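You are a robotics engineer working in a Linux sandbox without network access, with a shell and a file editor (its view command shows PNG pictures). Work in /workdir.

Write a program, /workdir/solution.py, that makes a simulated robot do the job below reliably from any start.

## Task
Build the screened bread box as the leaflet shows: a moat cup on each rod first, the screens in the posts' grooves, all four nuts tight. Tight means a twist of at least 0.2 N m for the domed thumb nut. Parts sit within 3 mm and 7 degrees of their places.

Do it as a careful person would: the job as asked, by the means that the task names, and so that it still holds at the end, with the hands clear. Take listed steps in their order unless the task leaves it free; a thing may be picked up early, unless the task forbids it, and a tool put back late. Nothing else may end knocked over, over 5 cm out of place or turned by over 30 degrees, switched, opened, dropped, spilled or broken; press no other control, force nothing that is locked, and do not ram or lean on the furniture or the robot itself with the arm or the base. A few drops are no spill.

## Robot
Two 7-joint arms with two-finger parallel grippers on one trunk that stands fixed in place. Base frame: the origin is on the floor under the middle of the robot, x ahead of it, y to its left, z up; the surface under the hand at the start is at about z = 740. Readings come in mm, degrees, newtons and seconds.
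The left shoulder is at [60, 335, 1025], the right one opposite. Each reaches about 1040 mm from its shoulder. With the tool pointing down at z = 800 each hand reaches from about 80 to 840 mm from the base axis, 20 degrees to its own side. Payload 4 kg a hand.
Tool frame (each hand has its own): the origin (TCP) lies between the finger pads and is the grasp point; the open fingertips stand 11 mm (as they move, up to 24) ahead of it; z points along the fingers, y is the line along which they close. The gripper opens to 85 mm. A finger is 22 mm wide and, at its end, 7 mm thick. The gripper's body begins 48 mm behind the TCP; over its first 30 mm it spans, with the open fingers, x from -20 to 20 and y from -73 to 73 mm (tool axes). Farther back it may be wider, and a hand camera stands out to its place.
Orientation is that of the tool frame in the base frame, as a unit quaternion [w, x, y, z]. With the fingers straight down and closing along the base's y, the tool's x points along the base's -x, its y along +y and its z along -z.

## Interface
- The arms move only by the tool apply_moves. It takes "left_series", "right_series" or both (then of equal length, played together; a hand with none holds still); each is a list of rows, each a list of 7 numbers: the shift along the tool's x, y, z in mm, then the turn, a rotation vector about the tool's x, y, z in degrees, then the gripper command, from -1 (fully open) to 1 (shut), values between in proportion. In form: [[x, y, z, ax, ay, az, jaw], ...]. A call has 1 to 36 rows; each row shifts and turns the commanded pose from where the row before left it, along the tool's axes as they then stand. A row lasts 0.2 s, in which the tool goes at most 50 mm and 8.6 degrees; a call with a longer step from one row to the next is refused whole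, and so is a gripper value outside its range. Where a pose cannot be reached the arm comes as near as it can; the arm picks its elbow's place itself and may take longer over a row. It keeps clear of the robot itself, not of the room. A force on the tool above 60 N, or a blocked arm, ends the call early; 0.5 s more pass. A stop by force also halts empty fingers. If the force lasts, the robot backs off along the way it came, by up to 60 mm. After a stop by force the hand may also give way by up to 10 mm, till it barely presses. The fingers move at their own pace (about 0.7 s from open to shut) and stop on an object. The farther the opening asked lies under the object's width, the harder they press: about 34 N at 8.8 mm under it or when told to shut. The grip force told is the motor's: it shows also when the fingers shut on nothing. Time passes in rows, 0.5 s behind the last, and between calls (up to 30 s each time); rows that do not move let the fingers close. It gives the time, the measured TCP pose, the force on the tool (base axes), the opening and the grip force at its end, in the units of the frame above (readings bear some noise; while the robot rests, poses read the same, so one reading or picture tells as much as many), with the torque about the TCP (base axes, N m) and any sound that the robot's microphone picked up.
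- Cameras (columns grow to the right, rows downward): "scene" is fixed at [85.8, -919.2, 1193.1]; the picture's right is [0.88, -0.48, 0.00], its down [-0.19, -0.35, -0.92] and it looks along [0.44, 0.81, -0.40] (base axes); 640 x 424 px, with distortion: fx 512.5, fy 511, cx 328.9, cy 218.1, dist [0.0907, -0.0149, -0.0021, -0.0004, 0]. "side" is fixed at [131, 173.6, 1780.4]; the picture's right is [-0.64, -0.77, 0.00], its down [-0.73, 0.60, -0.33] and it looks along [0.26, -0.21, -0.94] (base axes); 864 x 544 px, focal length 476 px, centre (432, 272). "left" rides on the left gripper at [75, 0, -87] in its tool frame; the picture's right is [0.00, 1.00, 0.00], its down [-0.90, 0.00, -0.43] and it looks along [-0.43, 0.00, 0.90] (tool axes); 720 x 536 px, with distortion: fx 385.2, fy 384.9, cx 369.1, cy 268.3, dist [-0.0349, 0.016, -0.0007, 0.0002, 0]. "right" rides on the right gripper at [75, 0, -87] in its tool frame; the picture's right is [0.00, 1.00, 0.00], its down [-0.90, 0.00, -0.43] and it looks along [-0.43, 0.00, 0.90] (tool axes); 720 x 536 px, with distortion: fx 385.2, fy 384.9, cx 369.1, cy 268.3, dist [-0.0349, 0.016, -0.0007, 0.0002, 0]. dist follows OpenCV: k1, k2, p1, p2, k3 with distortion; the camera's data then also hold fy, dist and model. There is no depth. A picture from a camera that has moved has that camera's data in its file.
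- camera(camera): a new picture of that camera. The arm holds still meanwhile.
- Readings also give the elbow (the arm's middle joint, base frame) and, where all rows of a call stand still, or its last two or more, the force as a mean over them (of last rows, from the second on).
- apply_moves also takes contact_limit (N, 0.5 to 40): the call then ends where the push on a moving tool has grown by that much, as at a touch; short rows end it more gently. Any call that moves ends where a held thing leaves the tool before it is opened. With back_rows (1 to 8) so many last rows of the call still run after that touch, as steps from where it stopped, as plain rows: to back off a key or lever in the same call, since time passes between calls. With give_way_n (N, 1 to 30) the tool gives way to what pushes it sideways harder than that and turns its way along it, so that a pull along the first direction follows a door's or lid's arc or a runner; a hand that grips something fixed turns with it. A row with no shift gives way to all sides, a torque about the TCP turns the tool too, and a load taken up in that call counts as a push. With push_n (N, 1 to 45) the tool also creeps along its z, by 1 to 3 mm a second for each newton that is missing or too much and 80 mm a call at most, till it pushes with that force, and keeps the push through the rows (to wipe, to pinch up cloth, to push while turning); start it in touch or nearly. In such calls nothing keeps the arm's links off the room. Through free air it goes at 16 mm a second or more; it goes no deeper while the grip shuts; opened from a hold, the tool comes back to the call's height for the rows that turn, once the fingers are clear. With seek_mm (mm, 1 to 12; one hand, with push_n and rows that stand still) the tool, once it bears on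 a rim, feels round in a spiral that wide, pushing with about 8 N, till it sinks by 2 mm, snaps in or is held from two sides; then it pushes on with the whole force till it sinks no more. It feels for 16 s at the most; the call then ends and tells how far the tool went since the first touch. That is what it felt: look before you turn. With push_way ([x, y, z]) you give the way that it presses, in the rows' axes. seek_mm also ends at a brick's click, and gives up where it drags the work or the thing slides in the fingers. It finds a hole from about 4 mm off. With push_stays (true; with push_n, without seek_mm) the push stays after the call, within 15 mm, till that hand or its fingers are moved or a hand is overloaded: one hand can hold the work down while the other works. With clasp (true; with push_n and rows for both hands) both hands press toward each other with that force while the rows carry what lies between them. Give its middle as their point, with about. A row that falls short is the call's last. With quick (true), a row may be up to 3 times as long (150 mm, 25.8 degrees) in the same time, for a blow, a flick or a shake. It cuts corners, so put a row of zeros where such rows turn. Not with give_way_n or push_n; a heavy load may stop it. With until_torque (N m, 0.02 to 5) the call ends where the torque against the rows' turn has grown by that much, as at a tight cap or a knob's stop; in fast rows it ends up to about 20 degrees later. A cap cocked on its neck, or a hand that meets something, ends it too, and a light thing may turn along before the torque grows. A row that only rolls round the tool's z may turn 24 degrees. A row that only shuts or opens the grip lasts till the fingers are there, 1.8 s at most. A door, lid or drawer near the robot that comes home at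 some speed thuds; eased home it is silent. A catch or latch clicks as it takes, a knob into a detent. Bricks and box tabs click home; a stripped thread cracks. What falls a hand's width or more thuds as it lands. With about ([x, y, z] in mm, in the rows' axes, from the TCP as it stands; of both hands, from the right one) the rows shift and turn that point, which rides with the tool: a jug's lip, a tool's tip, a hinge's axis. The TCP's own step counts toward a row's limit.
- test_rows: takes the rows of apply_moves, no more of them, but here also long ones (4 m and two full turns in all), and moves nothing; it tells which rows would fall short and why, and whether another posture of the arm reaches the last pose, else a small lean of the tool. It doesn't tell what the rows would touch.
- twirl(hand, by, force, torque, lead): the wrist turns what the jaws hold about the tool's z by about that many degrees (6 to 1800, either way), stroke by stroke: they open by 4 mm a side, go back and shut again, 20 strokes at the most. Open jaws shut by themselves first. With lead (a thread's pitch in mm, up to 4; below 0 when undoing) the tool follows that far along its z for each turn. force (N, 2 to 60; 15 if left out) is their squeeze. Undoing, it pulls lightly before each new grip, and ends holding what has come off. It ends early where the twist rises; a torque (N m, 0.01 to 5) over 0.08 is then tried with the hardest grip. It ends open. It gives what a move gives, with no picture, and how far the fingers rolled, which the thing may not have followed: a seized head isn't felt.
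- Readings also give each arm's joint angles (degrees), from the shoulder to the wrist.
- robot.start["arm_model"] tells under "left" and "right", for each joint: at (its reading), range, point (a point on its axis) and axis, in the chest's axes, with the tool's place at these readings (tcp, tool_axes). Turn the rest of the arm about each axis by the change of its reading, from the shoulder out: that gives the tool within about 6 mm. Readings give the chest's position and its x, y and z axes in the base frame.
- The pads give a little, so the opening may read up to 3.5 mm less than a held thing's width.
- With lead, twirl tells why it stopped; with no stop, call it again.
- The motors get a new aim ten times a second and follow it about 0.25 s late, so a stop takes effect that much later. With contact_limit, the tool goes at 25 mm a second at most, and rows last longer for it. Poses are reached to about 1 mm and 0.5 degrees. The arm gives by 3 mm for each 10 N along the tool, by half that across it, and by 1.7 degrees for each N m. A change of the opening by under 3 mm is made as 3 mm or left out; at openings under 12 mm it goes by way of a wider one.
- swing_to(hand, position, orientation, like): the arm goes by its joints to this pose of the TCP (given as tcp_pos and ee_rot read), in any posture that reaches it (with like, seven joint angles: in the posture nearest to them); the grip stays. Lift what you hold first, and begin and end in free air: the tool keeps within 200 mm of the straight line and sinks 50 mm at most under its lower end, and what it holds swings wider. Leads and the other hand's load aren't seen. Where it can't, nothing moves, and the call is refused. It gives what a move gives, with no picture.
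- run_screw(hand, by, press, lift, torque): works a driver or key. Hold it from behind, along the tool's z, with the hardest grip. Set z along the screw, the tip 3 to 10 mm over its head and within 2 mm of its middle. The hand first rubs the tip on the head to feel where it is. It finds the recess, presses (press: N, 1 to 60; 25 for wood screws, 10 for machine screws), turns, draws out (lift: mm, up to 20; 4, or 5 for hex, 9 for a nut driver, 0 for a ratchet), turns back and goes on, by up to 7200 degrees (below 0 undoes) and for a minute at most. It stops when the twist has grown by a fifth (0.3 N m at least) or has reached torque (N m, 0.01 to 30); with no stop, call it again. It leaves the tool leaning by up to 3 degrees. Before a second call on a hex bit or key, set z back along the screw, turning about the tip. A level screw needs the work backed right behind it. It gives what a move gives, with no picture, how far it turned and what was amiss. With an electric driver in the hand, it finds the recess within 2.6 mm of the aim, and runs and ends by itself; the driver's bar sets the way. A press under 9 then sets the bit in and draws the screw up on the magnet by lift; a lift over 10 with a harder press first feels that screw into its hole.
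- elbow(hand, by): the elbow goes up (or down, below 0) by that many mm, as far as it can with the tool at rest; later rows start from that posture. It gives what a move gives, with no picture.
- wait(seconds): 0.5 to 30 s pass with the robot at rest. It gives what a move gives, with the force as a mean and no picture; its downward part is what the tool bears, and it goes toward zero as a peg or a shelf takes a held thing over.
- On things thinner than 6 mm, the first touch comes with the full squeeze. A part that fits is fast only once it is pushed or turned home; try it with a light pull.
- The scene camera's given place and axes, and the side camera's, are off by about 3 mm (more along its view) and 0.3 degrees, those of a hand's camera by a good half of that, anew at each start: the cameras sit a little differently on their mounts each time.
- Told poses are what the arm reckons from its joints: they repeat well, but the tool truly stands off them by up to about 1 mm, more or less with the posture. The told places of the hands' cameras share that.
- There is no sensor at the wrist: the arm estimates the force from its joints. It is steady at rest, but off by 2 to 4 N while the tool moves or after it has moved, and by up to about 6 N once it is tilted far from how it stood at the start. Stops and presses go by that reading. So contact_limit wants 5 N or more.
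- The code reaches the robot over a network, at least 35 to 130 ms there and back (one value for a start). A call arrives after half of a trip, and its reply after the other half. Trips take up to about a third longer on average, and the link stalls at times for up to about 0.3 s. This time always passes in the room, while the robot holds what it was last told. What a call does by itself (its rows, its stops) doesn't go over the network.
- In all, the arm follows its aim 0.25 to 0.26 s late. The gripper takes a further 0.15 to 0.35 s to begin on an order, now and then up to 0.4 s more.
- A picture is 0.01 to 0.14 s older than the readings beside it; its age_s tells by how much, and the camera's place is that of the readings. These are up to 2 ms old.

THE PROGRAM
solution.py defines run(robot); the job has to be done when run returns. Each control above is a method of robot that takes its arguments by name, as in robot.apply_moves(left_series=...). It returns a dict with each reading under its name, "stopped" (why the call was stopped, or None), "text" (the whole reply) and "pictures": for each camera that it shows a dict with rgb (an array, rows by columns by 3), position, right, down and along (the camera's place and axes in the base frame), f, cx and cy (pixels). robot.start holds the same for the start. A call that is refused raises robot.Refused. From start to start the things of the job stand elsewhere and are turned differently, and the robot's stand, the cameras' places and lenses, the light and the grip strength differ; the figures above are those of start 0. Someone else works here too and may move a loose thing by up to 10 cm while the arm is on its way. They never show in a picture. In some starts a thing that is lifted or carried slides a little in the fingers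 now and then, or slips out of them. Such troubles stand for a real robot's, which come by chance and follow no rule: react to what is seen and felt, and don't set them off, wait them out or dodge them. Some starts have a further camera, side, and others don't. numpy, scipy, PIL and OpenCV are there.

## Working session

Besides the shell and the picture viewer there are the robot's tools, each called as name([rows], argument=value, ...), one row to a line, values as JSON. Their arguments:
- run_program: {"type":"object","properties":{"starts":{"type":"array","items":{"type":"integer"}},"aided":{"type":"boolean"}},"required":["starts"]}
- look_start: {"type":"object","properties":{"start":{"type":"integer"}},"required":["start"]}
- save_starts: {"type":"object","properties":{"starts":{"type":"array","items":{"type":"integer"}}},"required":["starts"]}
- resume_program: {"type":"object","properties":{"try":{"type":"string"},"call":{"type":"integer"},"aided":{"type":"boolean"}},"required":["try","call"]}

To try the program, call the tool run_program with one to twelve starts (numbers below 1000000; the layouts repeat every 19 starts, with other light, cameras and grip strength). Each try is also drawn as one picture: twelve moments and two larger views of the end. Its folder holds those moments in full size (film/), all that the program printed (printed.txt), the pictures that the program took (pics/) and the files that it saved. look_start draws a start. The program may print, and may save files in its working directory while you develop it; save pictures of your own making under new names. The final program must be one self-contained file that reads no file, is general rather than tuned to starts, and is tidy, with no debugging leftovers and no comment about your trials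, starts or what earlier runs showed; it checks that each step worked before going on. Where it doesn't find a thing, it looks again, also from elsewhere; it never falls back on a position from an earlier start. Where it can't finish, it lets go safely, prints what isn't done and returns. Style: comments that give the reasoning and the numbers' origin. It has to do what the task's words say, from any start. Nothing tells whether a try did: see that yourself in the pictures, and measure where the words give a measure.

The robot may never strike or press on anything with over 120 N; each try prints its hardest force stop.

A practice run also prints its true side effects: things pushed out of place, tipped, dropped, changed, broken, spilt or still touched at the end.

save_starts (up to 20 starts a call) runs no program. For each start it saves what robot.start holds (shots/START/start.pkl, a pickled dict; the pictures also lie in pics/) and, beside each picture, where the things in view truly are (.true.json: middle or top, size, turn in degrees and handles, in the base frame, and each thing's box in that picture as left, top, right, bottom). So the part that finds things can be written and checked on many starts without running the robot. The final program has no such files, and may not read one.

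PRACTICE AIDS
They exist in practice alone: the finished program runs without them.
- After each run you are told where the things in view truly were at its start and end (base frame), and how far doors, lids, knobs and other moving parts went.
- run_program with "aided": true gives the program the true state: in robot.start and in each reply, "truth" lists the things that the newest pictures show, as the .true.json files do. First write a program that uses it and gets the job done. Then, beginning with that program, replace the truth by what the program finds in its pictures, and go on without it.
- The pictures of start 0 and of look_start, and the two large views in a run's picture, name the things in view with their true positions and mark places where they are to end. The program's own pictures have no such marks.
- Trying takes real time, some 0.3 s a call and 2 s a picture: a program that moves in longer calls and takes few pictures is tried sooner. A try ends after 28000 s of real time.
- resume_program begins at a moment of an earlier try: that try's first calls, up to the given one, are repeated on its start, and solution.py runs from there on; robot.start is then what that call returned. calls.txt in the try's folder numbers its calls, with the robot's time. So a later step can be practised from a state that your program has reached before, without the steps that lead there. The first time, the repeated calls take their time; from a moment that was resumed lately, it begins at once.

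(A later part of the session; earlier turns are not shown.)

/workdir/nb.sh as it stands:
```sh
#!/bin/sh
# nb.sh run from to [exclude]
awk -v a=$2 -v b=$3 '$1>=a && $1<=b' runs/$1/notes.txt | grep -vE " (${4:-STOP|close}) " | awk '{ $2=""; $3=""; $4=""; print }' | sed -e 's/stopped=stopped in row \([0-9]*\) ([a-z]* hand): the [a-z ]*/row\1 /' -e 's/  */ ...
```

run_program(starts=[59,61,64,66,67,70,71,73,74,75,57,62])

```text
start 59: the program ran to its end; ended at 2435 s after 1106 calls; force stops 0; side effects: none; picture: runs/033_start59/film.png
truly, at the start (base frame, mm): bread box plinth middle [536.0, -7.0, 831.0], turned -91.0 degrees; rimmed floor board middle [578.0, 238.0, 768.0], turned -87.0 degrees; green roof board middle [555.0, -268.0, 769.0], turned -93.0 degrees; moat cup middle [321.0, -106.0, 756.0], turned -65.0 degrees; grooved post middle [419.0, -192.0, 792.0], turned -112.0 degrees; moat cup middle [355.0, -196.0, 756.0], turned -62.0 degrees; grooved post middle [414.0, -233.0, 792.0], turned 94.0 degrees; moat cup middle [331.0, -298.0, 756.0], turned -117.0 degrees; grooved post middle [434.0, -310.0, 792.0], turned 8.0 degrees; moat cup middle [340.0, -426.0, 756.0], turned -66.0 degrees; grooved post middle [400.0, -356.0, 792.0], turned 172.0 degrees; long fly screen middle [423.0, 339.0, 798.0], turned -57.0 degrees; long fly screen middle [395.0, 320.0, 798.0], turned -57.0 degrees; short fly screen middle [366.0, 302.0, 798.0], turned -57.0 degrees; short fly screen middle [338.0, 283.0, 798.0], turned -57.0 degrees; domed thumb nut middle [382.0, 70.0, 750.0], turned 30.0 degrees
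truly, at the end (base frame, mm): bread box plinth middle [536.0, -7.0, 831.0], turned -91.0 degrees; rimmed floor board middle [536.0, -8.0, 794.0], turned -91.0 degrees; green roof board middle [537.0, -8.0, 908.0], turned -91.0 degrees; moat cup middle [465.0, -96.0, 772.0], turned -66.0 degrees; grooved post middle [467.0, 84.0, 848.0], turned -93.0 degrees; moat cup middle [608.0, 81.0, 772.0], turned -57.0 degrees; grooved post middle [465.0, -96.0, 848.0], turned -1.0 degrees; moat cup middle [605.0, -99.0, 772.0], turned -116.0 degrees; grooved post middle [604.0, -98.0, 848.0], turned 88.0 degrees; moat cup middle [468.0, 83.0, 772.0], turned -23.0 degrees; grooved post middle [608.0, 81.0, 848.0], turned 180.0 degrees; long fly screen middle [466.0, -6.0, 848.0], turned -91.0 degrees; long fly screen middle [606.0, -9.0, 848.0], turned -91.0 degrees; short fly screen middle [537.0, 82.0, 848.0], turned -1.0 degrees; short fly screen middle [534.0, -97.0, 848.0], turned 179.0 degrees; domed thumb nut middle [465.0, -96.0, 919.0], turned 33.0 degrees
Trouble: the roof does not sit right.
The bread box is built.

start 61: the program ran to its end; ended at 2712 s after 1234 calls; force stops 0; side effects: none; picture: runs/033_start61/film.png
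truly, at the start (base frame, mm): bread box plinth middle [616.0, 0.0, 831.0], turned 178.0 degrees; rimmed floor board middle [644.0, 240.0, 768.0], turned -93.0 degrees; green roof board middle [621.0, -239.0, 769.0], turned -95.0 degrees; moat cup middle [421.0, -109.0, 756.0], turned -125.0 degrees; grooved post middle [465.0, -189.0, 792.0], turned -111.0 degrees; moat cup middle [392.0, -220.0, 756.0], turned -81.0 degrees; grooved post middle [462.0, -244.0, 792.0], turned 85.0 degrees; moat cup middle [394.0, -305.0, 756.0], turned -99.0 degrees; grooved post middle [473.0, -306.0, 792.0], turned -18.0 degrees; moat cup middle [411.0, -417.0, 756.0], turned -93.0 degrees; grooved post middle [559.0, -398.0, 792.0], turned 163.0 degrees; long fly screen middle [487.0, 294.0, 798.0], turned -88.0 degrees; long fly screen middle [453.0, 293.0, 798.0], turned -88.0 degrees; short fly screen middle [419.0, 292.0, 798.0], turned -88.0 degrees; short fly screen middle [385.0, 291.0, 798.0], turned -88.0 degrees; domed thumb nut middle [458.0, 131.0, 750.0], turned 45.0 degrees
truly, at the end (base frame, mm): bread box plinth middle [619.0, -4.0, 831.0], turned 177.0 degrees; rimmed floor board middle [619.0, -4.0, 794.0], turned 177.0 degrees; green roof board middle [619.0, -4.0, 908.0], turned 177.0 degrees; moat cup middle [713.0, 62.0, 772.0], turned -99.0 degrees; grooved post middle [712.0, 61.0, 848.0], turned 179.0 degrees; moat cup middle [525.0, -69.0, 772.0], turned -82.0 degrees; grooved post middle [705.0, -78.0, 848.0], turned 87.0 degrees; moat cup middle [705.0, -79.0, 772.0], turned -119.0 degrees; grooved post middle [525.0, -68.0, 848.0], turned -3.0 degrees; moat cup middle [534.0, 71.0, 772.0], turned -98.0 degrees; grooved post middle [533.0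, 71.0, 848.0], turned -93.0 degrees; long fly screen middle [622.0, 66.0, 848.0], turned -3.0 degrees; long fly screen middle [615.0, -73.0, 848.0], turned 177.0 degrees; short fly screen middle [528.0, 2.0, 848.0], turned -93.0 degrees; short fly screen middle [708.0, -8.0, 848.0], turned -93.0 degrees; domed thumb nut middle [748.0, -51.0, 750.0], turned 23.0 degrees
Trouble: the fingers shut to 0.0 mm on the cup.
Trouble: the right hand did not arrive: stopped in row 4 (right hand): the held thing left the tool; the commanded pose is now the measured one.
Trouble: the nut does not sit right.
Trouble: the nut has slipped out of the fingers.
Trouble: there is no way for a nut to its seat.
Trouble: there is no way for a nut to its seat.
Trouble: the fingers shut to 20.0 mm on the nut.
Trouble: the left hand did not arrive: [-5.1 -7.   0.9 -1.  -0.8 -0.3].
Trouble: the nut has slipped out of the fingers.
Trouble: there is no way for a nut to its seat.
Trouble: there is no way for a nut to its seat.
Trouble: there is no way for a nut to its seat.
Trouble: there is no way for a nut to its seat.
Trouble: there is no way for a nut to its seat.
Not done: 1 x nut to fit, 4 x nut to tighten

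start 64: the program ran to its end; ended at 2803 s after 1302 calls; force stops 0; side effects: none; picture: runs/033_start64/film.png
truly, at the start (base frame, mm): bread box plinth middle [571.0, 53.0, 831.0], turned 179.0 degrees; rimmed floor board middle [574.0, 319.0, 768.0], turned -92.0 degrees; green roof board middle [584.0, -201.0, 769.0], turned -86.0 degrees; moat cup middle [344.0, -112.0, 756.0], turned -109.0 degrees; grooved post middle [324.0, -27.0, 792.0], turned -56.0 degrees; moat cup middle [361.0, -181.0, 756.0], turned -95.0 degrees; grooved post middle [425.0, -124.0, 792.0], turned 99.0 degrees; moat cup middle [359.0, -284.0, 756.0], turned -80.0 degrees; grooved post middle [458.0, -218.0, 792.0], turned -20.0 degrees; moat cup middle [497.0, -392.0, 756.0], turned 4.0 degrees; grooved post middle [456.0, -332.0, 792.0], turned -149.0 degrees; long fly screen middle [426.0, 309.0, 798.0], turned -102.0 degrees; long fly screen middle [392.0, 316.0, 798.0], turned -102.0 degrees; short fly screen middle [359.0, 324.0, 798.0], turned -102.0 degrees; short fly screen middle [326.0, 331.0, 798.0], turned -102.0 degrees; domed thumb nut middle [387.0, 69.0, 750.0], turned 94.0 degrees
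truly, at the end (base frame, mm): bread box plinth middle [574.0, 54.0, 831.0], turned 179.0 degrees; rimmed floor board middle [575.0, 54.0, 794.0], turned 179.0 degrees; green roof board middle [574.0, 53.0, 908.0], turned 179.0 degrees; moat cup middle [486.0, 126.0, 772.0], turned -82.0 degrees; grooved post middle [482.0, -14.0, 848.0], turned 0.0 degrees; moat cup middle [662.0, -19.0, 772.0], turned -97.0 degrees; grooved post middle [666.0, 121.0, 848.0], turned 175.0 degrees; moat cup middle [666.0, 122.0, 772.0], turned -80.0 degrees; grooved post middle [662.0, -18.0, 848.0], turned 89.0 degrees; moat cup middle [483.0, -14.0, 772.0], turned -3.0 degrees; grooved post middle [486.0, 126.0, 848.0], turned -91.0 degrees; long fly screen middle [575.0, 124.0, 848.0], turned 179.0 degrees; long fly screen middle [572.0, -16.0, 848.0], turned 179.0 degrees; short fly screen middle [663.0, 52.0, 848.0], turned -91.0 degrees; short fly screen middle [484.0, 56.0, 848.0], turned -92.0 degrees; domed thumb nut middle [482.0, -14.0, 919.0], turned 50.0 degrees
Trouble: the fingers shut to 0.0 mm on the cup.
Trouble: the right hand did not arrive: stopped in row 7 (right hand): the held thing left the tool; the commanded pose is now the measured one.
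The bread box is built.

start 66: the program ran to its end; ended at 2361 s after 1080 calls; force stops 0; side effects: none; picture: runs/033_start66/film.png
truly, at the start (base frame, mm): bread box plinth middle [532.0, -6.0, 831.0], turned -92.0 degrees; rimmed floor board middle [594.0, 305.0, 768.0], turned -87.0 degrees; green roof board middle [560.0, -270.0, 769.0], turned -82.0 degrees; moat cup middle [331.0, -133.0, 756.0], turned -90.0 degrees; grooved post middle [403.0, -186.0, 792.0], turned -119.0 degrees; moat cup middle [339.0, -202.0, 756.0], turned -103.0 degrees; grooved post middle [412.0, -247.0, 792.0], turned 113.0 degrees; moat cup middle [354.0, -291.0, 756.0], turned -102.0 degrees; grooved post middle [429.0, -298.0, 792.0], turned 12.0 degrees; moat cup middle [324.0, -383.0, 756.0], turned -57.0 degrees; grooved post middle [407.0, -411.0, 792.0], turned 171.0 degrees; long fly screen middle [436.0, 283.0, 798.0], turned -112.0 degrees; long fly screen middle [404.0, 295.0, 798.0], turned -112.0 degrees; short fly screen middle [373.0, 308.0, 798.0], turned -112.0 degrees; short fly screen middle [341.0, 321.0, 798.0], turned -112.0 degrees; domed thumb nut middle [355.0, 111.0, 750.0], turned 53.0 degrees
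truly, at the end (base frame, mm): bread box plinth middle [536.0, -7.0, 831.0], turned -94.0 degrees; rimmed floor board middle [536.0, -8.0, 794.0], turned -94.0 degrees; green roof board middle [535.0, -7.0, 908.0], turned -94.0 degrees; moat cup middle [611.0, 78.0, 772.0], turned -74.0 degrees; grooved post middle [471.0, 87.0, 848.0], turned -95.0 degrees; moat cup middle [600.0, -101.0, 772.0], turned -107.0 degrees; grooved post middle [599.0, -101.0, 848.0], turned 86.0 degrees; moat cup middle [461.0, -92.0, 772.0], turned -126.0 degrees; grooved post middle [460.0, -92.0, 848.0], turned -4.0 degrees; moat cup middle [472.0, 87.0, 772.0], turned -62.0 degrees; grooved post middle [611.0, 78.0, 848.0], turned 177.0 degrees; long fly screen middle [465.0, -2.0, 848.0], turned -94.0 degrees; long fly screen middle [605.0, -12.0, 848.0], turned -94.0 degrees; short fly screen middle [541.0, 82.0, 848.0], turned 176.0 degrees; short fly screen middle [529.0, -97.0, 848.0], turned 176.0 degrees; domed thumb nut middle [471.0, 87.0, 919.0], turned 21.0 degrees
Trouble: the nut is not where it was.
The bread box is built.

start 67: the program ran to its end; ended at 2411 s after 1100 calls; force stops 0; side effects: none; picture: runs/033_start67/film.png
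truly, at the start (base frame, mm): bread box plinth middle [532.0, 83.0, 831.0], turned -179.0 degrees; rimmed floor board middle [567.0, 314.0, 768.0], turned -93.0 degrees; green roof board middle [547.0, -191.0, 769.0], turned -88.0 degrees; moat cup middle [338.0, -74.0, 756.0], turned -62.0 degrees; grooved post middle [449.0, -53.0, 792.0], turned -88.0 degrees; moat cup middle [364.0, -153.0, 756.0], turned -78.0 degrees; grooved post middle [421.0, -148.0, 792.0], turned 89.0 degrees; moat cup middle [322.0, -268.0, 756.0], turned -64.0 degrees; grooved post middle [397.0, -244.0, 792.0], turned 8.0 degrees; moat cup middle [393.0, -381.0, 756.0], turned 82.0 degrees; grooved post middle [494.0, -331.0, 792.0], turned 169.0 degrees; long fly screen middle [434.0, 286.0, 798.0], turned -92.0 degrees; long fly screen middle [400.0, 287.0, 798.0], turned -92.0 degrees; short fly screen middle [366.0, 289.0, 798.0], turned -92.0 degrees; short fly screen middle [332.0, 290.0, 798.0], turned -92.0 degrees; domed thumb nut middle [405.0, -62.0, 750.0], turned 150.0 degrees
truly, at the end (base frame, mm): bread box plinth middle [534.0, 85.0, 831.0], turned 179.0 degrees; rimmed floor board middle [534.0, 85.0, 794.0], turned 179.0 degrees; green roof board middle [534.0, 84.0, 908.0], turned 179.0 degrees; moat cup middle [625.0, 153.0, 772.0], turned -48.0 degrees; grooved post middle [445.0, 156.0, 848.0], turned -86.0 degrees; moat cup middle [623.0, 14.0, 772.0], turned -79.0 degrees; grooved post middle [625.0, 153.0, 848.0], turned 175.0 degrees; moat cup middle [443.0, 17.0, 772.0], turned -108.0 degrees; grooved post middle [622.0, 13.0, 848.0], turned 89.0 degrees; moat cup middle [446.0, 156.0, 772.0], turned 128.0 degrees; grooved post middle [442.0,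 16.0, 848.0], turned 1.0 degrees; long fly screen middle [533.0, 14.0, 848.0], turned 179.0 degrees; long fly screen middle [535.0, 155.0, 848.0], turned 179.0 degrees; short fly screen middle [623.0, 82.0, 848.0], turned -91.0 degrees; short fly screen middle [444.0, 86.0, 848.0], turned -92.0 degrees; domed thumb nut middle [625.0, 154.0, 919.0], turned 118.0 degrees
The bread box is built.

start 70: the program ran to its end; ended at 2699 s after 1240 calls; force stops 0; side effects: none; picture: runs/033_start70/film.png
truly, at the start (base frame, mm): bread box plinth middle [546.0, 1.0, 831.0], turned -88.0 degrees; rimmed floor board middle [588.0, 294.0, 768.0], turned -83.0 degrees; green roof board middle [556.0, -250.0, 769.0], turned -86.0 degrees; moat cup middle [360.0, -140.0, 756.0], turned 10.0 degrees; grooved post middle [383.0, -55.0, 792.0], turned -86.0 degrees; moat cup middle [323.0, -234.0, 756.0], turned -58.0 degrees; grooved post middle [431.0, -255.0, 792.0], turned 80.0 degrees; moat cup middle [343.0, -319.0, 756.0], turned -88.0 degrees; grooved post middle [406.0, -311.0, 792.0], turned 9.0 degrees; moat cup middle [543.0, -425.0, 756.0], turned 56.0 degrees; grooved post middle [471.0, -409.0, 792.0], turned 154.0 degrees; long fly screen middle [413.0, 300.0, 798.0], turned -92.0 degrees; long fly screen middle [379.0, 301.0, 798.0], turned -92.0 degrees; short fly screen middle [345.0, 302.0, 798.0], turned -92.0 degrees; short fly screen middle [311.0, 303.0, 798.0], turned -92.0 degrees; domed thumb nut middle [409.0, 148.0, 750.0], turned -86.0 degrees
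truly, at the end (base frame, mm): bread box plinth middle [548.0, 2.0, 831.0], turned -89.0 degrees; rimmed floor board middle [548.0, 1.0, 794.0], turned -89.0 degrees; green roof board middle [547.0, 2.0, 908.0], turned -89.0 degrees; moat cup middle [476.0, 91.0, 772.0], turned 43.0 degrees; grooved post middle [476.0, 91.0, 848.0], turned -89.0 degrees; moat cup middle [616.0, 92.0, 772.0], turned -58.0 degrees; grooved post middle [479.0, -89.0, 848.0], turned 1.0 degrees; moat cup middle [619.0, -88.0, 772.0], turned -80.0 degrees; grooved post middle [618.0, -87.0, 848.0], turned 90.0 degrees; moat cup middle [479.0, -89.0, 772.0], turned 65.0 degrees; grooved post middle [616.0, 93.0, 848.0], turned 180.0 degrees; long fly screen middle [477.0, 1.0, 848.0], turned -89.0 degrees; long fly screen middle [617.0, 2.0, 848.0], turned -89.0 degrees; short fly screen middle [548.0, -88.0, 848.0], turned -179.0 degrees; short fly screen middle [546.0, 92.0, 848.0], turned -179.0 degrees; domed thumb nut middle [619.0, -87.0, 919.0], turned -112.0 degrees
Trouble: the left hand did not arrive: stopped in row 4 (left hand): the held thing left the tool; the commanded pose is now the measured one.
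Trouble: the left hand did not arrive: stopped in row 4 (left hand): the held thing left the tool; the commanded pose is now the measured one.
Trouble: the roof does not sit right.
Trouble: the left hand did not arrive: stopped in row 4 (left hand): the held thing left the tool; the commanded pose is now the measured one.
The bread box is built.

start 71: the program ran to its end; ended at 4859 s after 2105 calls; force stops 0; side effects: fs nut0 on the floor; picture: runs/033_start71/film.png
truly, at the start (base frame, mm): bread box plinth middle [556.0, -53.0, 831.0], turned 166.0 degrees; rimmed floor board middle [555.0, 203.0, 768.0], turned -91.0 degrees; green roof board middle [566.0, -349.0, 769.0], turned -77.0 degrees; moat cup middle [317.0, -115.0, 756.0], turned -84.0 degrees; grooved post middle [387.0, -144.0, 792.0], turned -63.0 degrees; moat cup middle [356.0, -285.0, 756.0], turned -75.0 degrees; grooved post middle [358.0, -199.0, 792.0], turned 117.0 degrees; moat cup middle [342.0, -406.0, 756.0], turned -100.0 degrees; grooved post middle [381.0, -344.0, 792.0], turned -10.0 degrees; moat cup middle [340.0, -480.0, 756.0], turned -17.0 degrees; grooved post middle [425.0, -296.0, 792.0], turned -158.0 degrees; long fly screen middle [416.0, 260.0, 798.0], turned -80.0 degrees; long fly screen middle [383.0, 255.0, 798.0], turned -80.0 degrees; short fly screen middle [349.0, 249.0, 798.0], turned -80.0 degrees; short fly screen middle [316.0, 243.0, 798.0], turned -80.0 degrees; domed thumb nut middle [369.0, -12.0, 750.0], turned 159.0 degrees
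truly, at the end (base frame, mm): bread box plinth middle [556.0, -52.0, 831.0], turned 167.0 degrees; rimmed floor board middle [556.0, -52.0, 794.0], turned -13.0 degrees; green roof board middle [556.0, -53.0, 908.0], turned 167.0 degrees; moat cup middle [485.0, 37.0, 772.0], turned -67.0 degrees; grooved post middle [485.0, 37.0, 848.0], turned -103.0 degrees; moat cup middle [453.0, -99.0, 772.0], turned -92.0 degrees; grooved post middle [660.0, -5.0, 848.0], turned 167.0 degrees; moat cup middle [660.0, -5.0, 772.0], turned -127.0 degrees; grooved post middle [628.0, -141.0, 848.0], turned 75.0 degrees; moat cup middle [627.0, -142.0, 772.0], turned -6.0 degrees; grooved post middle [452.0, -99.0, 848.0], turned -14.0 degrees; long fly screen middle [572.0, 16.0, 848.0], turned -13.0 degrees; long fly screen middle [539.0, -120.0, 848.0], turned 167.0 degrees; short fly screen middle [644.0, -73.0, 848.0], turned -103.0 degrees; short fly screen middle [468.0, -31.0, 848.0], turned -103.0 degrees; domed thumb nut middle [343.0, 185.0, 10.0], turned 145.0 degrees
Trouble: the cup is not where it was.
Trouble: the left hand did not arrive: stopped in row 4 (left hand): the held thing left the tool; the commanded pose is now the measured one.
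Trouble: the right hand did not arrive: [-2.7  2.  -5.7  0.   0.5  1.5].
Trouble: the right hand did not arrive: [ 0.1 -3.6 -5.8 -0.1  0.5  0.9].
Trouble: the nut does not go in.
Trouble: the right hand did not arrive: [ 0.3 -2.9 -5.4 -0.5  0.5 -1.2].
Trouble: the left hand did not arrive: [-3.7 -0.1 -5.1  0.5  0.6  0.8].
Trouble: the left hand did not arrive: [ 1.2  1.5 -5.7  0.3 -0.2 -0.9].
Trouble: the nut does not go in.
Trouble: the nut does not go in.
Trouble: there is no way for a nut to its seat.
Trouble: there is no way for a nut to its seat.
Trouble: there is no way for a nut to its seat.
Trouble: there is no way for a nut to its seat.
Not done: 1 x nut to fit, 4 x nut to tighten

start 73: the program ran to its end; ended at 2568 s after 1213 calls; force stops 0; side effects: none; picture: runs/033_start73/film.png
truly, at the start (base frame, mm): bread box plinth middle [600.0, -98.0, 831.0], turned 2.0 degrees; rimmed floor board middle [633.0, 162.0, 768.0], turned -95.0 degrees; green roof board middle [609.0, -372.0, 769.0], turned -103.0 degrees; moat cup middle [384.0, -162.0, 756.0], turned 144.0 degrees; grooved post middle [424.0, -279.0, 792.0], turned -56.0 degrees; moat cup middle [368.0, -257.0, 756.0], turned -95.0 degrees; grooved post middle [440.0, -228.0, 792.0], turned 84.0 degrees; moat cup middle [413.0, -355.0, 756.0], turned -65.0 degrees; grooved post middle [445.0, -414.0, 792.0], turned -3.0 degrees; moat cup middle [415.0, -476.0, 756.0], turned -83.0 degrees; grooved post middle [405.0, -414.0, 792.0], turned -167.0 degrees; long fly screen middle [487.0, 197.0, 798.0], turned -103.0 degrees; long fly screen middle [454.0, 205.0, 798.0], turned -103.0 degrees; short fly screen middle [421.0, 212.0, 798.0], turned -103.0 degrees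; short fly screen middle [388.0, 220.0, 798.0], turned -103.0 degrees; domed thumb nut middle [393.0, 96.0, 750.0], turned 146.0 degrees
truly, at the end (base frame, mm): bread box plinth middle [599.0, -98.0, 831.0], turned 2.0 degrees; rimmed floor board middle [600.0, -99.0, 794.0], turned -178.0 degrees; green roof board middle [600.0, -99.0, 908.0], turned -179.0 degrees; moat cup middle [508.0, -31.0, 772.0], turned 145.0 degrees; grooved post middle [507.0, -31.0, 848.0], turned -87.0 degrees; moat cup middle [687.0, -25.0, 772.0], turned -95.0 degrees; grooved post middle [511.0, -171.0, 848.0], turned 3.0 degrees; moat cup middle [512.0, -171.0, 772.0], turned -93.0 degrees; grooved post middle [687.0, -26.0, 848.0], turned -180.0 degrees; moat cup middle [692.0, -166.0, 772.0], turned -81.0 degrees; grooved post middle [691.0, -165.0, 848.0], turned 92.0 degrees; long fly screen middle [598.0, -28.0, 848.0], turned -178.0 degrees; long fly screen middle [602.0, -168.0, 848.0], turned -179.0 degrees; short fly screen middle [509.0, -101.0, 848.0], turned -88.0 degrees; short fly screen middle [689.0, -96.0, 848.0], turned -88.0 degrees; domed thumb nut middle [692.0, -166.0, 919.0], turned 118.0 degrees
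Trouble: the left hand did not arrive: stopped in row 4 (left hand): the held thing left the tool; the commanded pose is now the measured one.
The bread box is built.

start 74: the program ran to its end; ended at 2884 s after 1320 calls; force stops 0; side effects: none; picture: runs/033_start74/film.png
truly, at the start (base frame, mm): bread box plinth middle [601.0, 2.0, 831.0], turned -86.0 degrees; rimmed floor board middle [646.0, 287.0, 768.0], turned -88.0 degrees; green roof board middle [606.0, -270.0, 769.0], turned -100.0 degrees; moat cup middle [430.0, -71.0, 756.0], turned 45.0 degrees; grooved post middle [453.0, -186.0, 792.0], turned -100.0 degrees; moat cup middle [389.0, -215.0, 756.0], turned -78.0 degrees; grooved post middle [455.0, -254.0, 792.0], turned 58.0 degrees; moat cup middle [378.0, -295.0, 756.0], turned -88.0 degrees; grooved post middle [462.0, -306.0, 792.0], turned -7.0 degrees; moat cup middle [428.0, -426.0, 756.0], turned -67.0 degrees; grooved post middle [455.0, -355.0, 792.0], turned -165.0 degrees; long fly screen middle [479.0, 285.0, 798.0], turned -80.0 degrees; long fly screen middle [445.0, 279.0, 798.0], turned -80.0 degrees; short fly screen middle [412.0, 273.0, 798.0], turned -80.0 degrees; short fly screen middle [378.0, 267.0, 798.0], turned -80.0 degrees; domed thumb nut middle [369.0, 124.0, 750.0], turned 48.0 degrees
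truly, at the end (base frame, mm): bread box plinth middle [588.0, -28.0, 831.0], turned -73.0 degrees; rimmed floor board middle [588.0, -28.0, 794.0], turned -73.0 degrees; green roof board middle [588.0, -28.0, 908.0], turned -73.0 degrees; moat cup middle [628.0, 79.0, 772.0], turned 63.0 degrees; grooved post middle [494.0, 37.0, 848.0], turned -73.0 degrees; moat cup middle [682.0, -93.0, 772.0], turned -59.0 degrees; grooved post middle [628.0, 79.0, 848.0], turned -163.0 degrees; moat cup middle [548.0, -134.0, 772.0], turned -75.0 degrees; grooved post middle [548.0, -134.0, 848.0], turned 20.0 degrees; moat cup middle [495.0, 37.0, 772.0], turned -49.0 degrees; grooved post middle [682.0, -92.0, 848.0], turned 105.0 degrees; long fly screen middle [520.0, -48.0, 848.0], turned -73.0 degrees; long fly screen middle [655.0, -6.0, 848.0], turned -72.0 degrees; short fly screen middle [562.0, 58.0, 848.0], turned -163.0 degrees; short fly screen middle [615.0, -113.0, 848.0], turned -163.0 degrees; domed thumb nut middle [682.0, -93.0, 919.0], turned 19.0 degrees
Trouble: the post catches 6 mm over its seat.
The bread box is built.

start 75: the program ran to its end; ended at 5974 s after 2574 calls; force stops 0; side effects: none; picture: runs/033_start75/film.png
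truly, at the start (base frame, mm): bread box plinth middle [434.0, -51.0, 831.0], turned -91.0 degrees; rimmed floor board middle [540.0, 225.0, 768.0], turned -104.0 degrees; green roof board middle [501.0, -318.0, 769.0], turned -81.0 degrees; moat cup middle [284.0, -215.0, 756.0], turned -93.0 degrees; grooved post middle [357.0, -206.0, 792.0], turned -101.0 degrees; moat cup middle [268.0, -289.0, 756.0], turned -93.0 degrees; grooved post middle [360.0, -261.0, 792.0], turned 81.0 degrees; moat cup middle [288.0, -376.0, 756.0], turned -104.0 degrees; grooved post middle [320.0, -305.0, 792.0], turned -2.0 degrees; moat cup middle [265.0, -498.0, 756.0], turned 5.0 degrees; grooved post middle [347.0, -413.0, 792.0], turned 170.0 degrees; long fly screen middle [394.0, 261.0, 798.0], turned -92.0 degrees; long fly screen middle [360.0, 262.0, 798.0], turned -92.0 degrees; short fly screen middle [326.0, 264.0, 798.0], turned -92.0 degrees; short fly screen middle [292.0, 265.0, 798.0], turned -92.0 degrees; domed thumb nut middle [294.0, 374.0, 750.0], turned -14.0 degrees
truly, at the end (base frame, mm): bread box plinth middle [434.0, -50.0, 831.0], turned -91.0 degrees; rimmed floor board middle [434.0, -51.0, 794.0], turned -91.0 degrees; green roof board middle [434.0, -50.0, 908.0], turned -91.0 degrees; moat cup middle [363.0, -140.0, 772.0], turned -42.0 degrees; grooved post middle [366.0, 41.0, 848.0], turned -91.0 degrees; moat cup middle [505.0, 38.0, 772.0], turned -55.0 degrees; grooved post middle [502.0, -141.0, 848.0], turned 91.0 degrees; moat cup middle [366.0, 40.0, 772.0], turned -85.0 degrees; grooved post middle [363.0, -139.0, 848.0], turned 0.0 degrees; moat cup middle [502.0, -141.0, 772.0], turned 20.0 degrees; grooved post middle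 [505.0, 38.0, 848.0], turned 179.0 degrees; long fly screen middle [365.0, -48.0, 848.0], turned -91.0 degrees; long fly screen middle [503.0, -52.0, 848.0], turned -91.0 degrees; short fly screen middle [435.0, 40.0, 848.0], turned 179.0 degrees; short fly screen middle [433.0, -140.0, 848.0], turned 179.0 degrees; domed thumb nut middle [366.0, 41.0, 925.0], turned -19.0 degrees
Trouble: the left hand did not arrive: stopped in row 13 (left hand): the held thing left the tool; the commanded pose is now the measured one.
Trouble: the left hand did not arrive: stopped in row 5 (left hand): the held thing left the tool; the commanded pose is now the measured one.
Trouble: the left hand did not arrive: stopped in row 4 (left hand): the held thing left the tool; the commanded pose is now the measured one.
Trouble: the nut does not go in.
Trouble: the nut does not go in.
Trouble: the left hand did not arrive: stopped in row 6 (left hand): the held thing left the tool; the commanded pose is now the measured one.
Trouble: the nut does not go in.
Trouble: the right hand did not arrive: stopped in row 4 (right hand): the held thing left the tool; the commanded pose is now the measured one.
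Trouble: the nut does not go in.
Trouble: the nut does not go in.
Trouble: the nut does not go in.
Trouble: the left hand did not arrive: [ 1.6  2.8 -6.2  1.   0.1 -0.4].
Trouble: the nut does not go in.
Trouble: the nut does not go in.
Not done: 1 x nut to fit, 4 x nut to tighten

start 57: the program ran to its end; ended at 2556 s after 1030 calls; force stops 0; side effects: none; picture: runs/033_start57/film.png
truly, at the start (base frame, mm): bread box plinth middle [510.0, -40.0, 831.0], turned -90.0 degrees; rimmed floor board middle [541.0, 231.0, 768.0], turned -94.0 degrees; green roof board middle [501.0, -295.0, 769.0], turned -81.0 degrees; moat cup middle [293.0, -211.0, 756.0], turned -91.0 degrees; grooved post middle [371.0, -141.0, 792.0], turned -62.0 degrees; moat cup middle [285.0, -281.0, 756.0], turned -95.0 degrees; grooved post middle [354.0, -276.0, 792.0], turned 65.0 degrees; moat cup middle [300.0, -391.0, 756.0], turned -90.0 degrees; grooved post middle [315.0, -335.0, 792.0], turned 7.0 degrees; moat cup middle [355.0, -477.0, 756.0], turned 70.0 degrees; grooved post middle [504.0, -446.0, 792.0], turned -178.0 degrees; long fly screen middle [383.0, 245.0, 798.0], turned -105.0 degrees; long fly screen middle [350.0, 254.0, 798.0], turned -105.0 degrees; short fly screen middle [317.0, 263.0, 798.0], turned -105.0 degrees; short fly screen middle [284.0, 271.0, 798.0], turned -105.0 degrees; domed thumb nut middle [348.0, -10.0, 750.0], turned -51.0 degrees
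truly, at the end (base frame, mm): bread box plinth middle [511.0, -40.0, 831.0], turned -91.0 degrees; rimmed floor board middle [511.0, -41.0, 794.0], turned -91.0 degrees; green roof board middle [501.0, -295.0, 769.0], turned -81.0 degrees; moat cup middle [443.0, 51.0, 772.0], turned -124.0 degrees; grooved post middle [439.0, -128.0, 848.0], turned -1.0 degrees; moat cup middle [583.0, 49.0, 772.0], turned -77.0 degrees; grooved post middle [579.0, -132.0, 848.0], turned 90.0 degrees; moat cup middle [439.0, -129.0, 772.0], turned -95.0 degrees; grooved post middle [442.0, 51.0, 848.0], turned -91.0 degrees; moat cup middle [579.0, -132.0, 772.0], turned 71.0 degrees; grooved post middle [582.0, 49.0, 848.0], turned 179.0 degrees; long fly screen middle [580.0, -40.0, 848.0], turned -91.0 degrees; long fly screen middle [440.0, -38.0, 848.0], turned -91.0 degrees; short fly screen middle [414.0, 194.0, 764.0], turned -102.0 degrees; short fly screen middle [510.0, -130.0, 848.0], turned 178.0 degrees; domed thumb nut middle [348.0, -10.0, 750.0], turned -51.0 degrees
Trouble: the right hand did not arrive: stopped in row 6 (right hand): the held thing left the tool; the commanded pose is now the measured one.
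Trouble: no short screen is to be seen.
Trouble: there is no way for a short screen to its seat.
Trouble: there is no way for a short screen to its seat.
Trouble: there is no way for a short screen to its seat.
Trouble: there is no way for a short screen to its seat.
Trouble: there is no way for a short screen to its seat.
Trouble: there is no way for a short screen to its seat.
Trouble: there is no way for a short screen to its seat.
Trouble: there is no way for a short screen to its seat.
Trouble: there is no way for a short screen to its seat.
Trouble: there is no way for a short screen to its seat.
Trouble: there is no way for a short screen to its seat.
Trouble: there is no way for a short screen to its seat.
Not done: 1 x short screen to fit, 1 x roof to fit, 4 x nut to fit, 4 x nut to tighten

start 62: the program ran to its end; ended at 2482 s after 1160 calls; force stops 0; side effects: none; picture: runs/033_start62/film.png
truly, at the start (base frame, mm): bread box plinth middle [481.0, 5.0, 831.0], turned -88.0 degrees; rimmed floor board middle [519.0, 293.0, 768.0], turned -93.0 degrees; green roof board middle [509.0, -278.0, 769.0], turned -85.0 degrees; moat cup middle [276.0, -106.0, 756.0], turned -61.0 degrees; grooved post middle [338.0, -127.0, 792.0], turned -86.0 degrees; moat cup middle [305.0, -190.0, 756.0], turned -85.0 degrees; grooved post middle [367.0, -237.0, 792.0], turned 69.0 degrees; moat cup middle [280.0, -267.0, 756.0], turned -81.0 degrees; grooved post middle [352.0, -289.0, 792.0], turned -26.0 degrees; moat cup middle [352.0, -430.0, 756.0], turned -95.0 degrees; grooved post middle [292.0, -325.0, 792.0], turned 156.0 degrees; long fly screen middle [378.0, 325.0, 798.0], turned -89.0 degrees; long fly screen middle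 [344.0, 324.0, 798.0], turned -89.0 degrees; short fly screen middle [310.0, 323.0, 798.0], turned -89.0 degrees; short fly screen middle [276.0, 322.0, 798.0], turned -89.0 degrees; domed thumb nut middle [404.0, 178.0, 750.0], turned 104.0 degrees
truly, at the end (base frame, mm): bread box plinth middle [482.0, 6.0, 831.0], turned -88.0 degrees; rimmed floor board middle [482.0, 6.0, 794.0], turned -88.0 degrees; green roof board middle [481.0, 7.0, 908.0], turned -88.0 degrees; moat cup middle [415.0, -86.0, 772.0], turned -74.0 degrees; grooved post middle [408.0, 94.0, 848.0], turned -88.0 degrees; moat cup middle [409.0, 93.0, 772.0], turned -25.0 degrees; grooved post middle [554.0, -81.0, 848.0], turned 91.0 degrees; moat cup middle [555.0, -81.0, 772.0], turned -80.0 degrees; grooved post middle [415.0, -86.0, 848.0], turned 1.0 degrees; moat cup middle [549.0, 98.0, 772.0], turned -107.0 degrees; grooved post middle [548.0, 99.0, 848.0], turned -178.0 degrees; long fly screen middle [551.0, 9.0, 848.0], turned -88.0 degrees; long fly screen middle [412.0, 4.0, 848.0], turned -88.0 degrees; short fly screen middle [477.0, 97.0, 848.0], turned -178.0 degrees; short fly screen middle [485.0, -83.0, 848.0], turned -178.0 degrees; domed thumb nut middle [408.0, 94.0, 919.0], turned 142.0 degrees
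Trouble: the right hand did not arrive: stopped in row 4 (right hand): the held thing left the tool; the commanded pose is now the measured one.
The bread box is built.
```

```bash
cd /workdir; grep -E " (trouble|way) " runs/033_start71/notes.txt | awk '$1>600' | awk '{ $2=""; $3=""; $4=""; print }' | cut -c1-120 | head -30; N=$(grep -E " trouble " runs/033_start71/notes.txt | sed -n 3p | awk '{print $1}'); W=150 sh nb.sh 033_start71 $((N-40)) $((N+1))
```

```text
616    way what=nut arm=right at=[336. 36. 740.] seat=2 to=[660. -7. 909.] worth=-5
641    way what=nut arm=left at=[370. -13. 740.] seat=0 to=[ 452. -100. 909.] worth=-7
650    trouble what=the left hand did not arrive: stopped in row 4 (left hand): the held thing left the tool; the comman
681    way what=nut arm=right at=[365. 25. 740.] seat=3 to=[ 627. -142. 909.] worth=-4
801    trouble what=the right hand did not arrive: [-2.7 2. -5.7 0. 0.5 1.5]
836    way what=nut arm=right at=[364. 26. 740.] seat=3 to=[ 627. -142. 909.] worth=-5
903    trouble what=the right hand did not arrive: [ 0.1 -3.6 -5.8 -0.1 0.5 0.9]
938    way what=nut arm=left at=[366. 26. 740.] seat=0 to=[ 452. -100. 908.] worth=-9
1128    trouble what=the nut does not go in
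1163    way what=nut arm=right at=[364. 28. 740.] seat=3 to=[ 627. -142. 909.] worth=-9
1283    trouble what=the right hand did not arrive: [ 0.3 -2.9 -5.4 -0.5 0.5 -1.2]
1318    way what=nut arm=left at=[362. 26. 740.] seat=0 to=[ 452. -100. 909.] worth=-9
1442    trouble what=the left hand did not arrive: [-3.7 -0.1 -5.1 0.5 0.6 0.8]
1477    way what=nut arm=left at=[363. 27. 740.] seat=0 to=[ 452. -100. 908.] worth=-10
1538    trouble what=the left hand did not arrive: [ 1.2 1.5 -5.7 0.3 -0.2 -0.9]
1573    way what=nut arm=right at=[283. 36. 740.] seat=3 to=[ 627. -142. 909.] worth=-10
1597    way what=nut arm=right at=[363. 28. 740.] seat=0 to=[ 452. -101. 909.] worth=-11
1779    trouble what=the nut does not go in
1814    way what=nut arm=right at=[362. 26. 740.] seat=0 to=[ 452. -100. 908.] worth=-13
1985    trouble what=the nut does not go in
2020    trouble what=there is no way for a nut to its seat
2048    trouble what=there is no way for a nut to its seat
2076    trouble what=there is no way for a nut to its seat
2104    trouble what=there is no way for a nut to its seat
761 measure match=[78, 0.6, 28, 0.53] built=[0.68, 0.6] at=[ 627.6 -146.6 922.4] tilt=0.1
761 down felt=13.6
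764 measure match=[78, 0.6, 28, 0.53] built=[0.75, 0.61] at=[ 624.1 -143.9 922.5] tilt=0.8
764 line miss=[-2.8 -1.33 -3.27 -0.08 0.76 -0. ] offset=3.1
767 measure match=[78, 0.6, 32, 0.53] built=[0.72, 0.61] at=[ 627. -142.9 922.8] tilt=0.3
767 line miss=[ 0.42 0.04 -3.12 -0.07 0.29 -0. ] offset=0.52
771 measure match=[78, 0.6, 38, 0.54] built=[0.75, 0.61] at=[ 626.6 -142.8 922.4] tilt=0.1
771 down height=13.6 row4 =[-1.7, 0.3, 0.0]
774 measure match=[78, 0.61, 28, 0.52] built=[0.74, 0.59] at=[ 630.7 -143.1 922.5] tilt=0.3
774 down felt=13.7
777 measure match=[78, 0.6, 41, 0.55] built=[0.75, 0.59] at=[ 625.8 -144.8 922.4] tilt=0.1
777 line miss=[-0.81 -2.24 -3.42 -0.09 0.08 -0. ] offset=2.38
780 measure match=[73, 0.6, 40, 0.59] built=[0.78, 0.6] at=[ 626. -142.6 924.3] tilt=0.1
780 line miss=[-0.87 0.27 -1.61 0.11 -0.09 -0. ] offset=0.93
784 measure match=[78, 0.6, 40, 0.56] built=[0.78, 0.59] at=[ 626.2 -143.6 922.3] tilt=0.8
784 down height=13.4 row3 =[-1.5, -1.2, 0.9]
787 measure match=[77, 0.61, 39, 0.57] built=[0.78, 0.6] at=[ 626.6 -139.3 922.5] tilt=0.4
787 down felt=13.6
790 measure match=[78, 0.6, 40, 0.53] built=[0.73, 0.62] at=[ 628.3 -144.9 922.2] tilt=0.4
790 line miss=[ 1.69 -2.07 -3.65 0.01 0.36 -0. ] offset=2.76
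793 measure match=[78, 0.6, 41, 0.55] built=[0.76, 0.61] at=[ 626.8 -142.4 923.9] tilt=0.1
793 line miss=[ 0.37 0.33 -1.98 0.06 0.1 0. ] offset=0.51
797 measure match=[78, 0.58, 43, 0.55] built=[0.76, 0.61] at=[ 628. -142.6 922.1] tilt=0.1
797 down height=13.3 row3 =[-2.1, 0.1, 1.1]
800 measure match=[78, 0.6, 41, 0.59] built=[0.75, 0.61] at=[ 627.6 -145.8 922.2] tilt=0.9
800 down felt=13.4
801 trouble what=the right hand did not arrive: [-2.7 2. -5.7 0. 0.5 1.5]
```

```bash
cd /workdir; ls; wc -l src/*.py; ls runs | tail -30
```

```text
base.py
brief.sh
calib.py
calls.py
cand.py
crop.py
cups.py
dev.py
drift.py
ed.py
exp
fallen.py
fits.pkl
kin_test.py
layouts.png
lib_dev.py
maps.py
misses.py
mk.sh
mkres.py
mock.py
mont.py
nb.sh
nutfit.py
nuts.pkl
nuts.py
o1.txt
o2.txt
par.sh
pics
plinthtrack.py
postchk.py
postyaw.py
rec.py
redo.py
regress.py
regsum.py
resurvey.py
runs
scrtest.py
shots
show.py
slides.py
solution.py
spots.pkl
spots.py
src
src_025
src_027
src_029
src_030
start0
stats1.py
stiff.py
stn.py
strokes.py
strokes2.py
svy.py
swingchk.py
t.py
t2.py
tbl.py
track.py
track2.py
truths.txt
v1.png
v2.png
w1.pkl
w2.pkl
w3.pkl
weak.py
why.py
why2.py
worlds.py
worlds1.pkl
worlds2.pkl
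xkin.py
xstart.py
   162 src/a_geo.py
   138 src/b_shapes.py
   243 src/c_arm.py
   370 src/d_sight.py
   121 src/e_steps.py
   233 src/f_plan.py
   759 src/g_job.py
  2026 total
029_start45
029_start48
029_start49
029_start54
030_start38
030_start39
030_start41
030_start43
030_start44
030_start46
030_start47
030_start50
030_start52
030_start53
030_start55
030_start68
031_start52
032_start55
033_start57
033_start59
033_start61
033_start62
033_start64
033_start66
033_start67
033_start70
033_start71
033_start73
033_start74
033_start75
```

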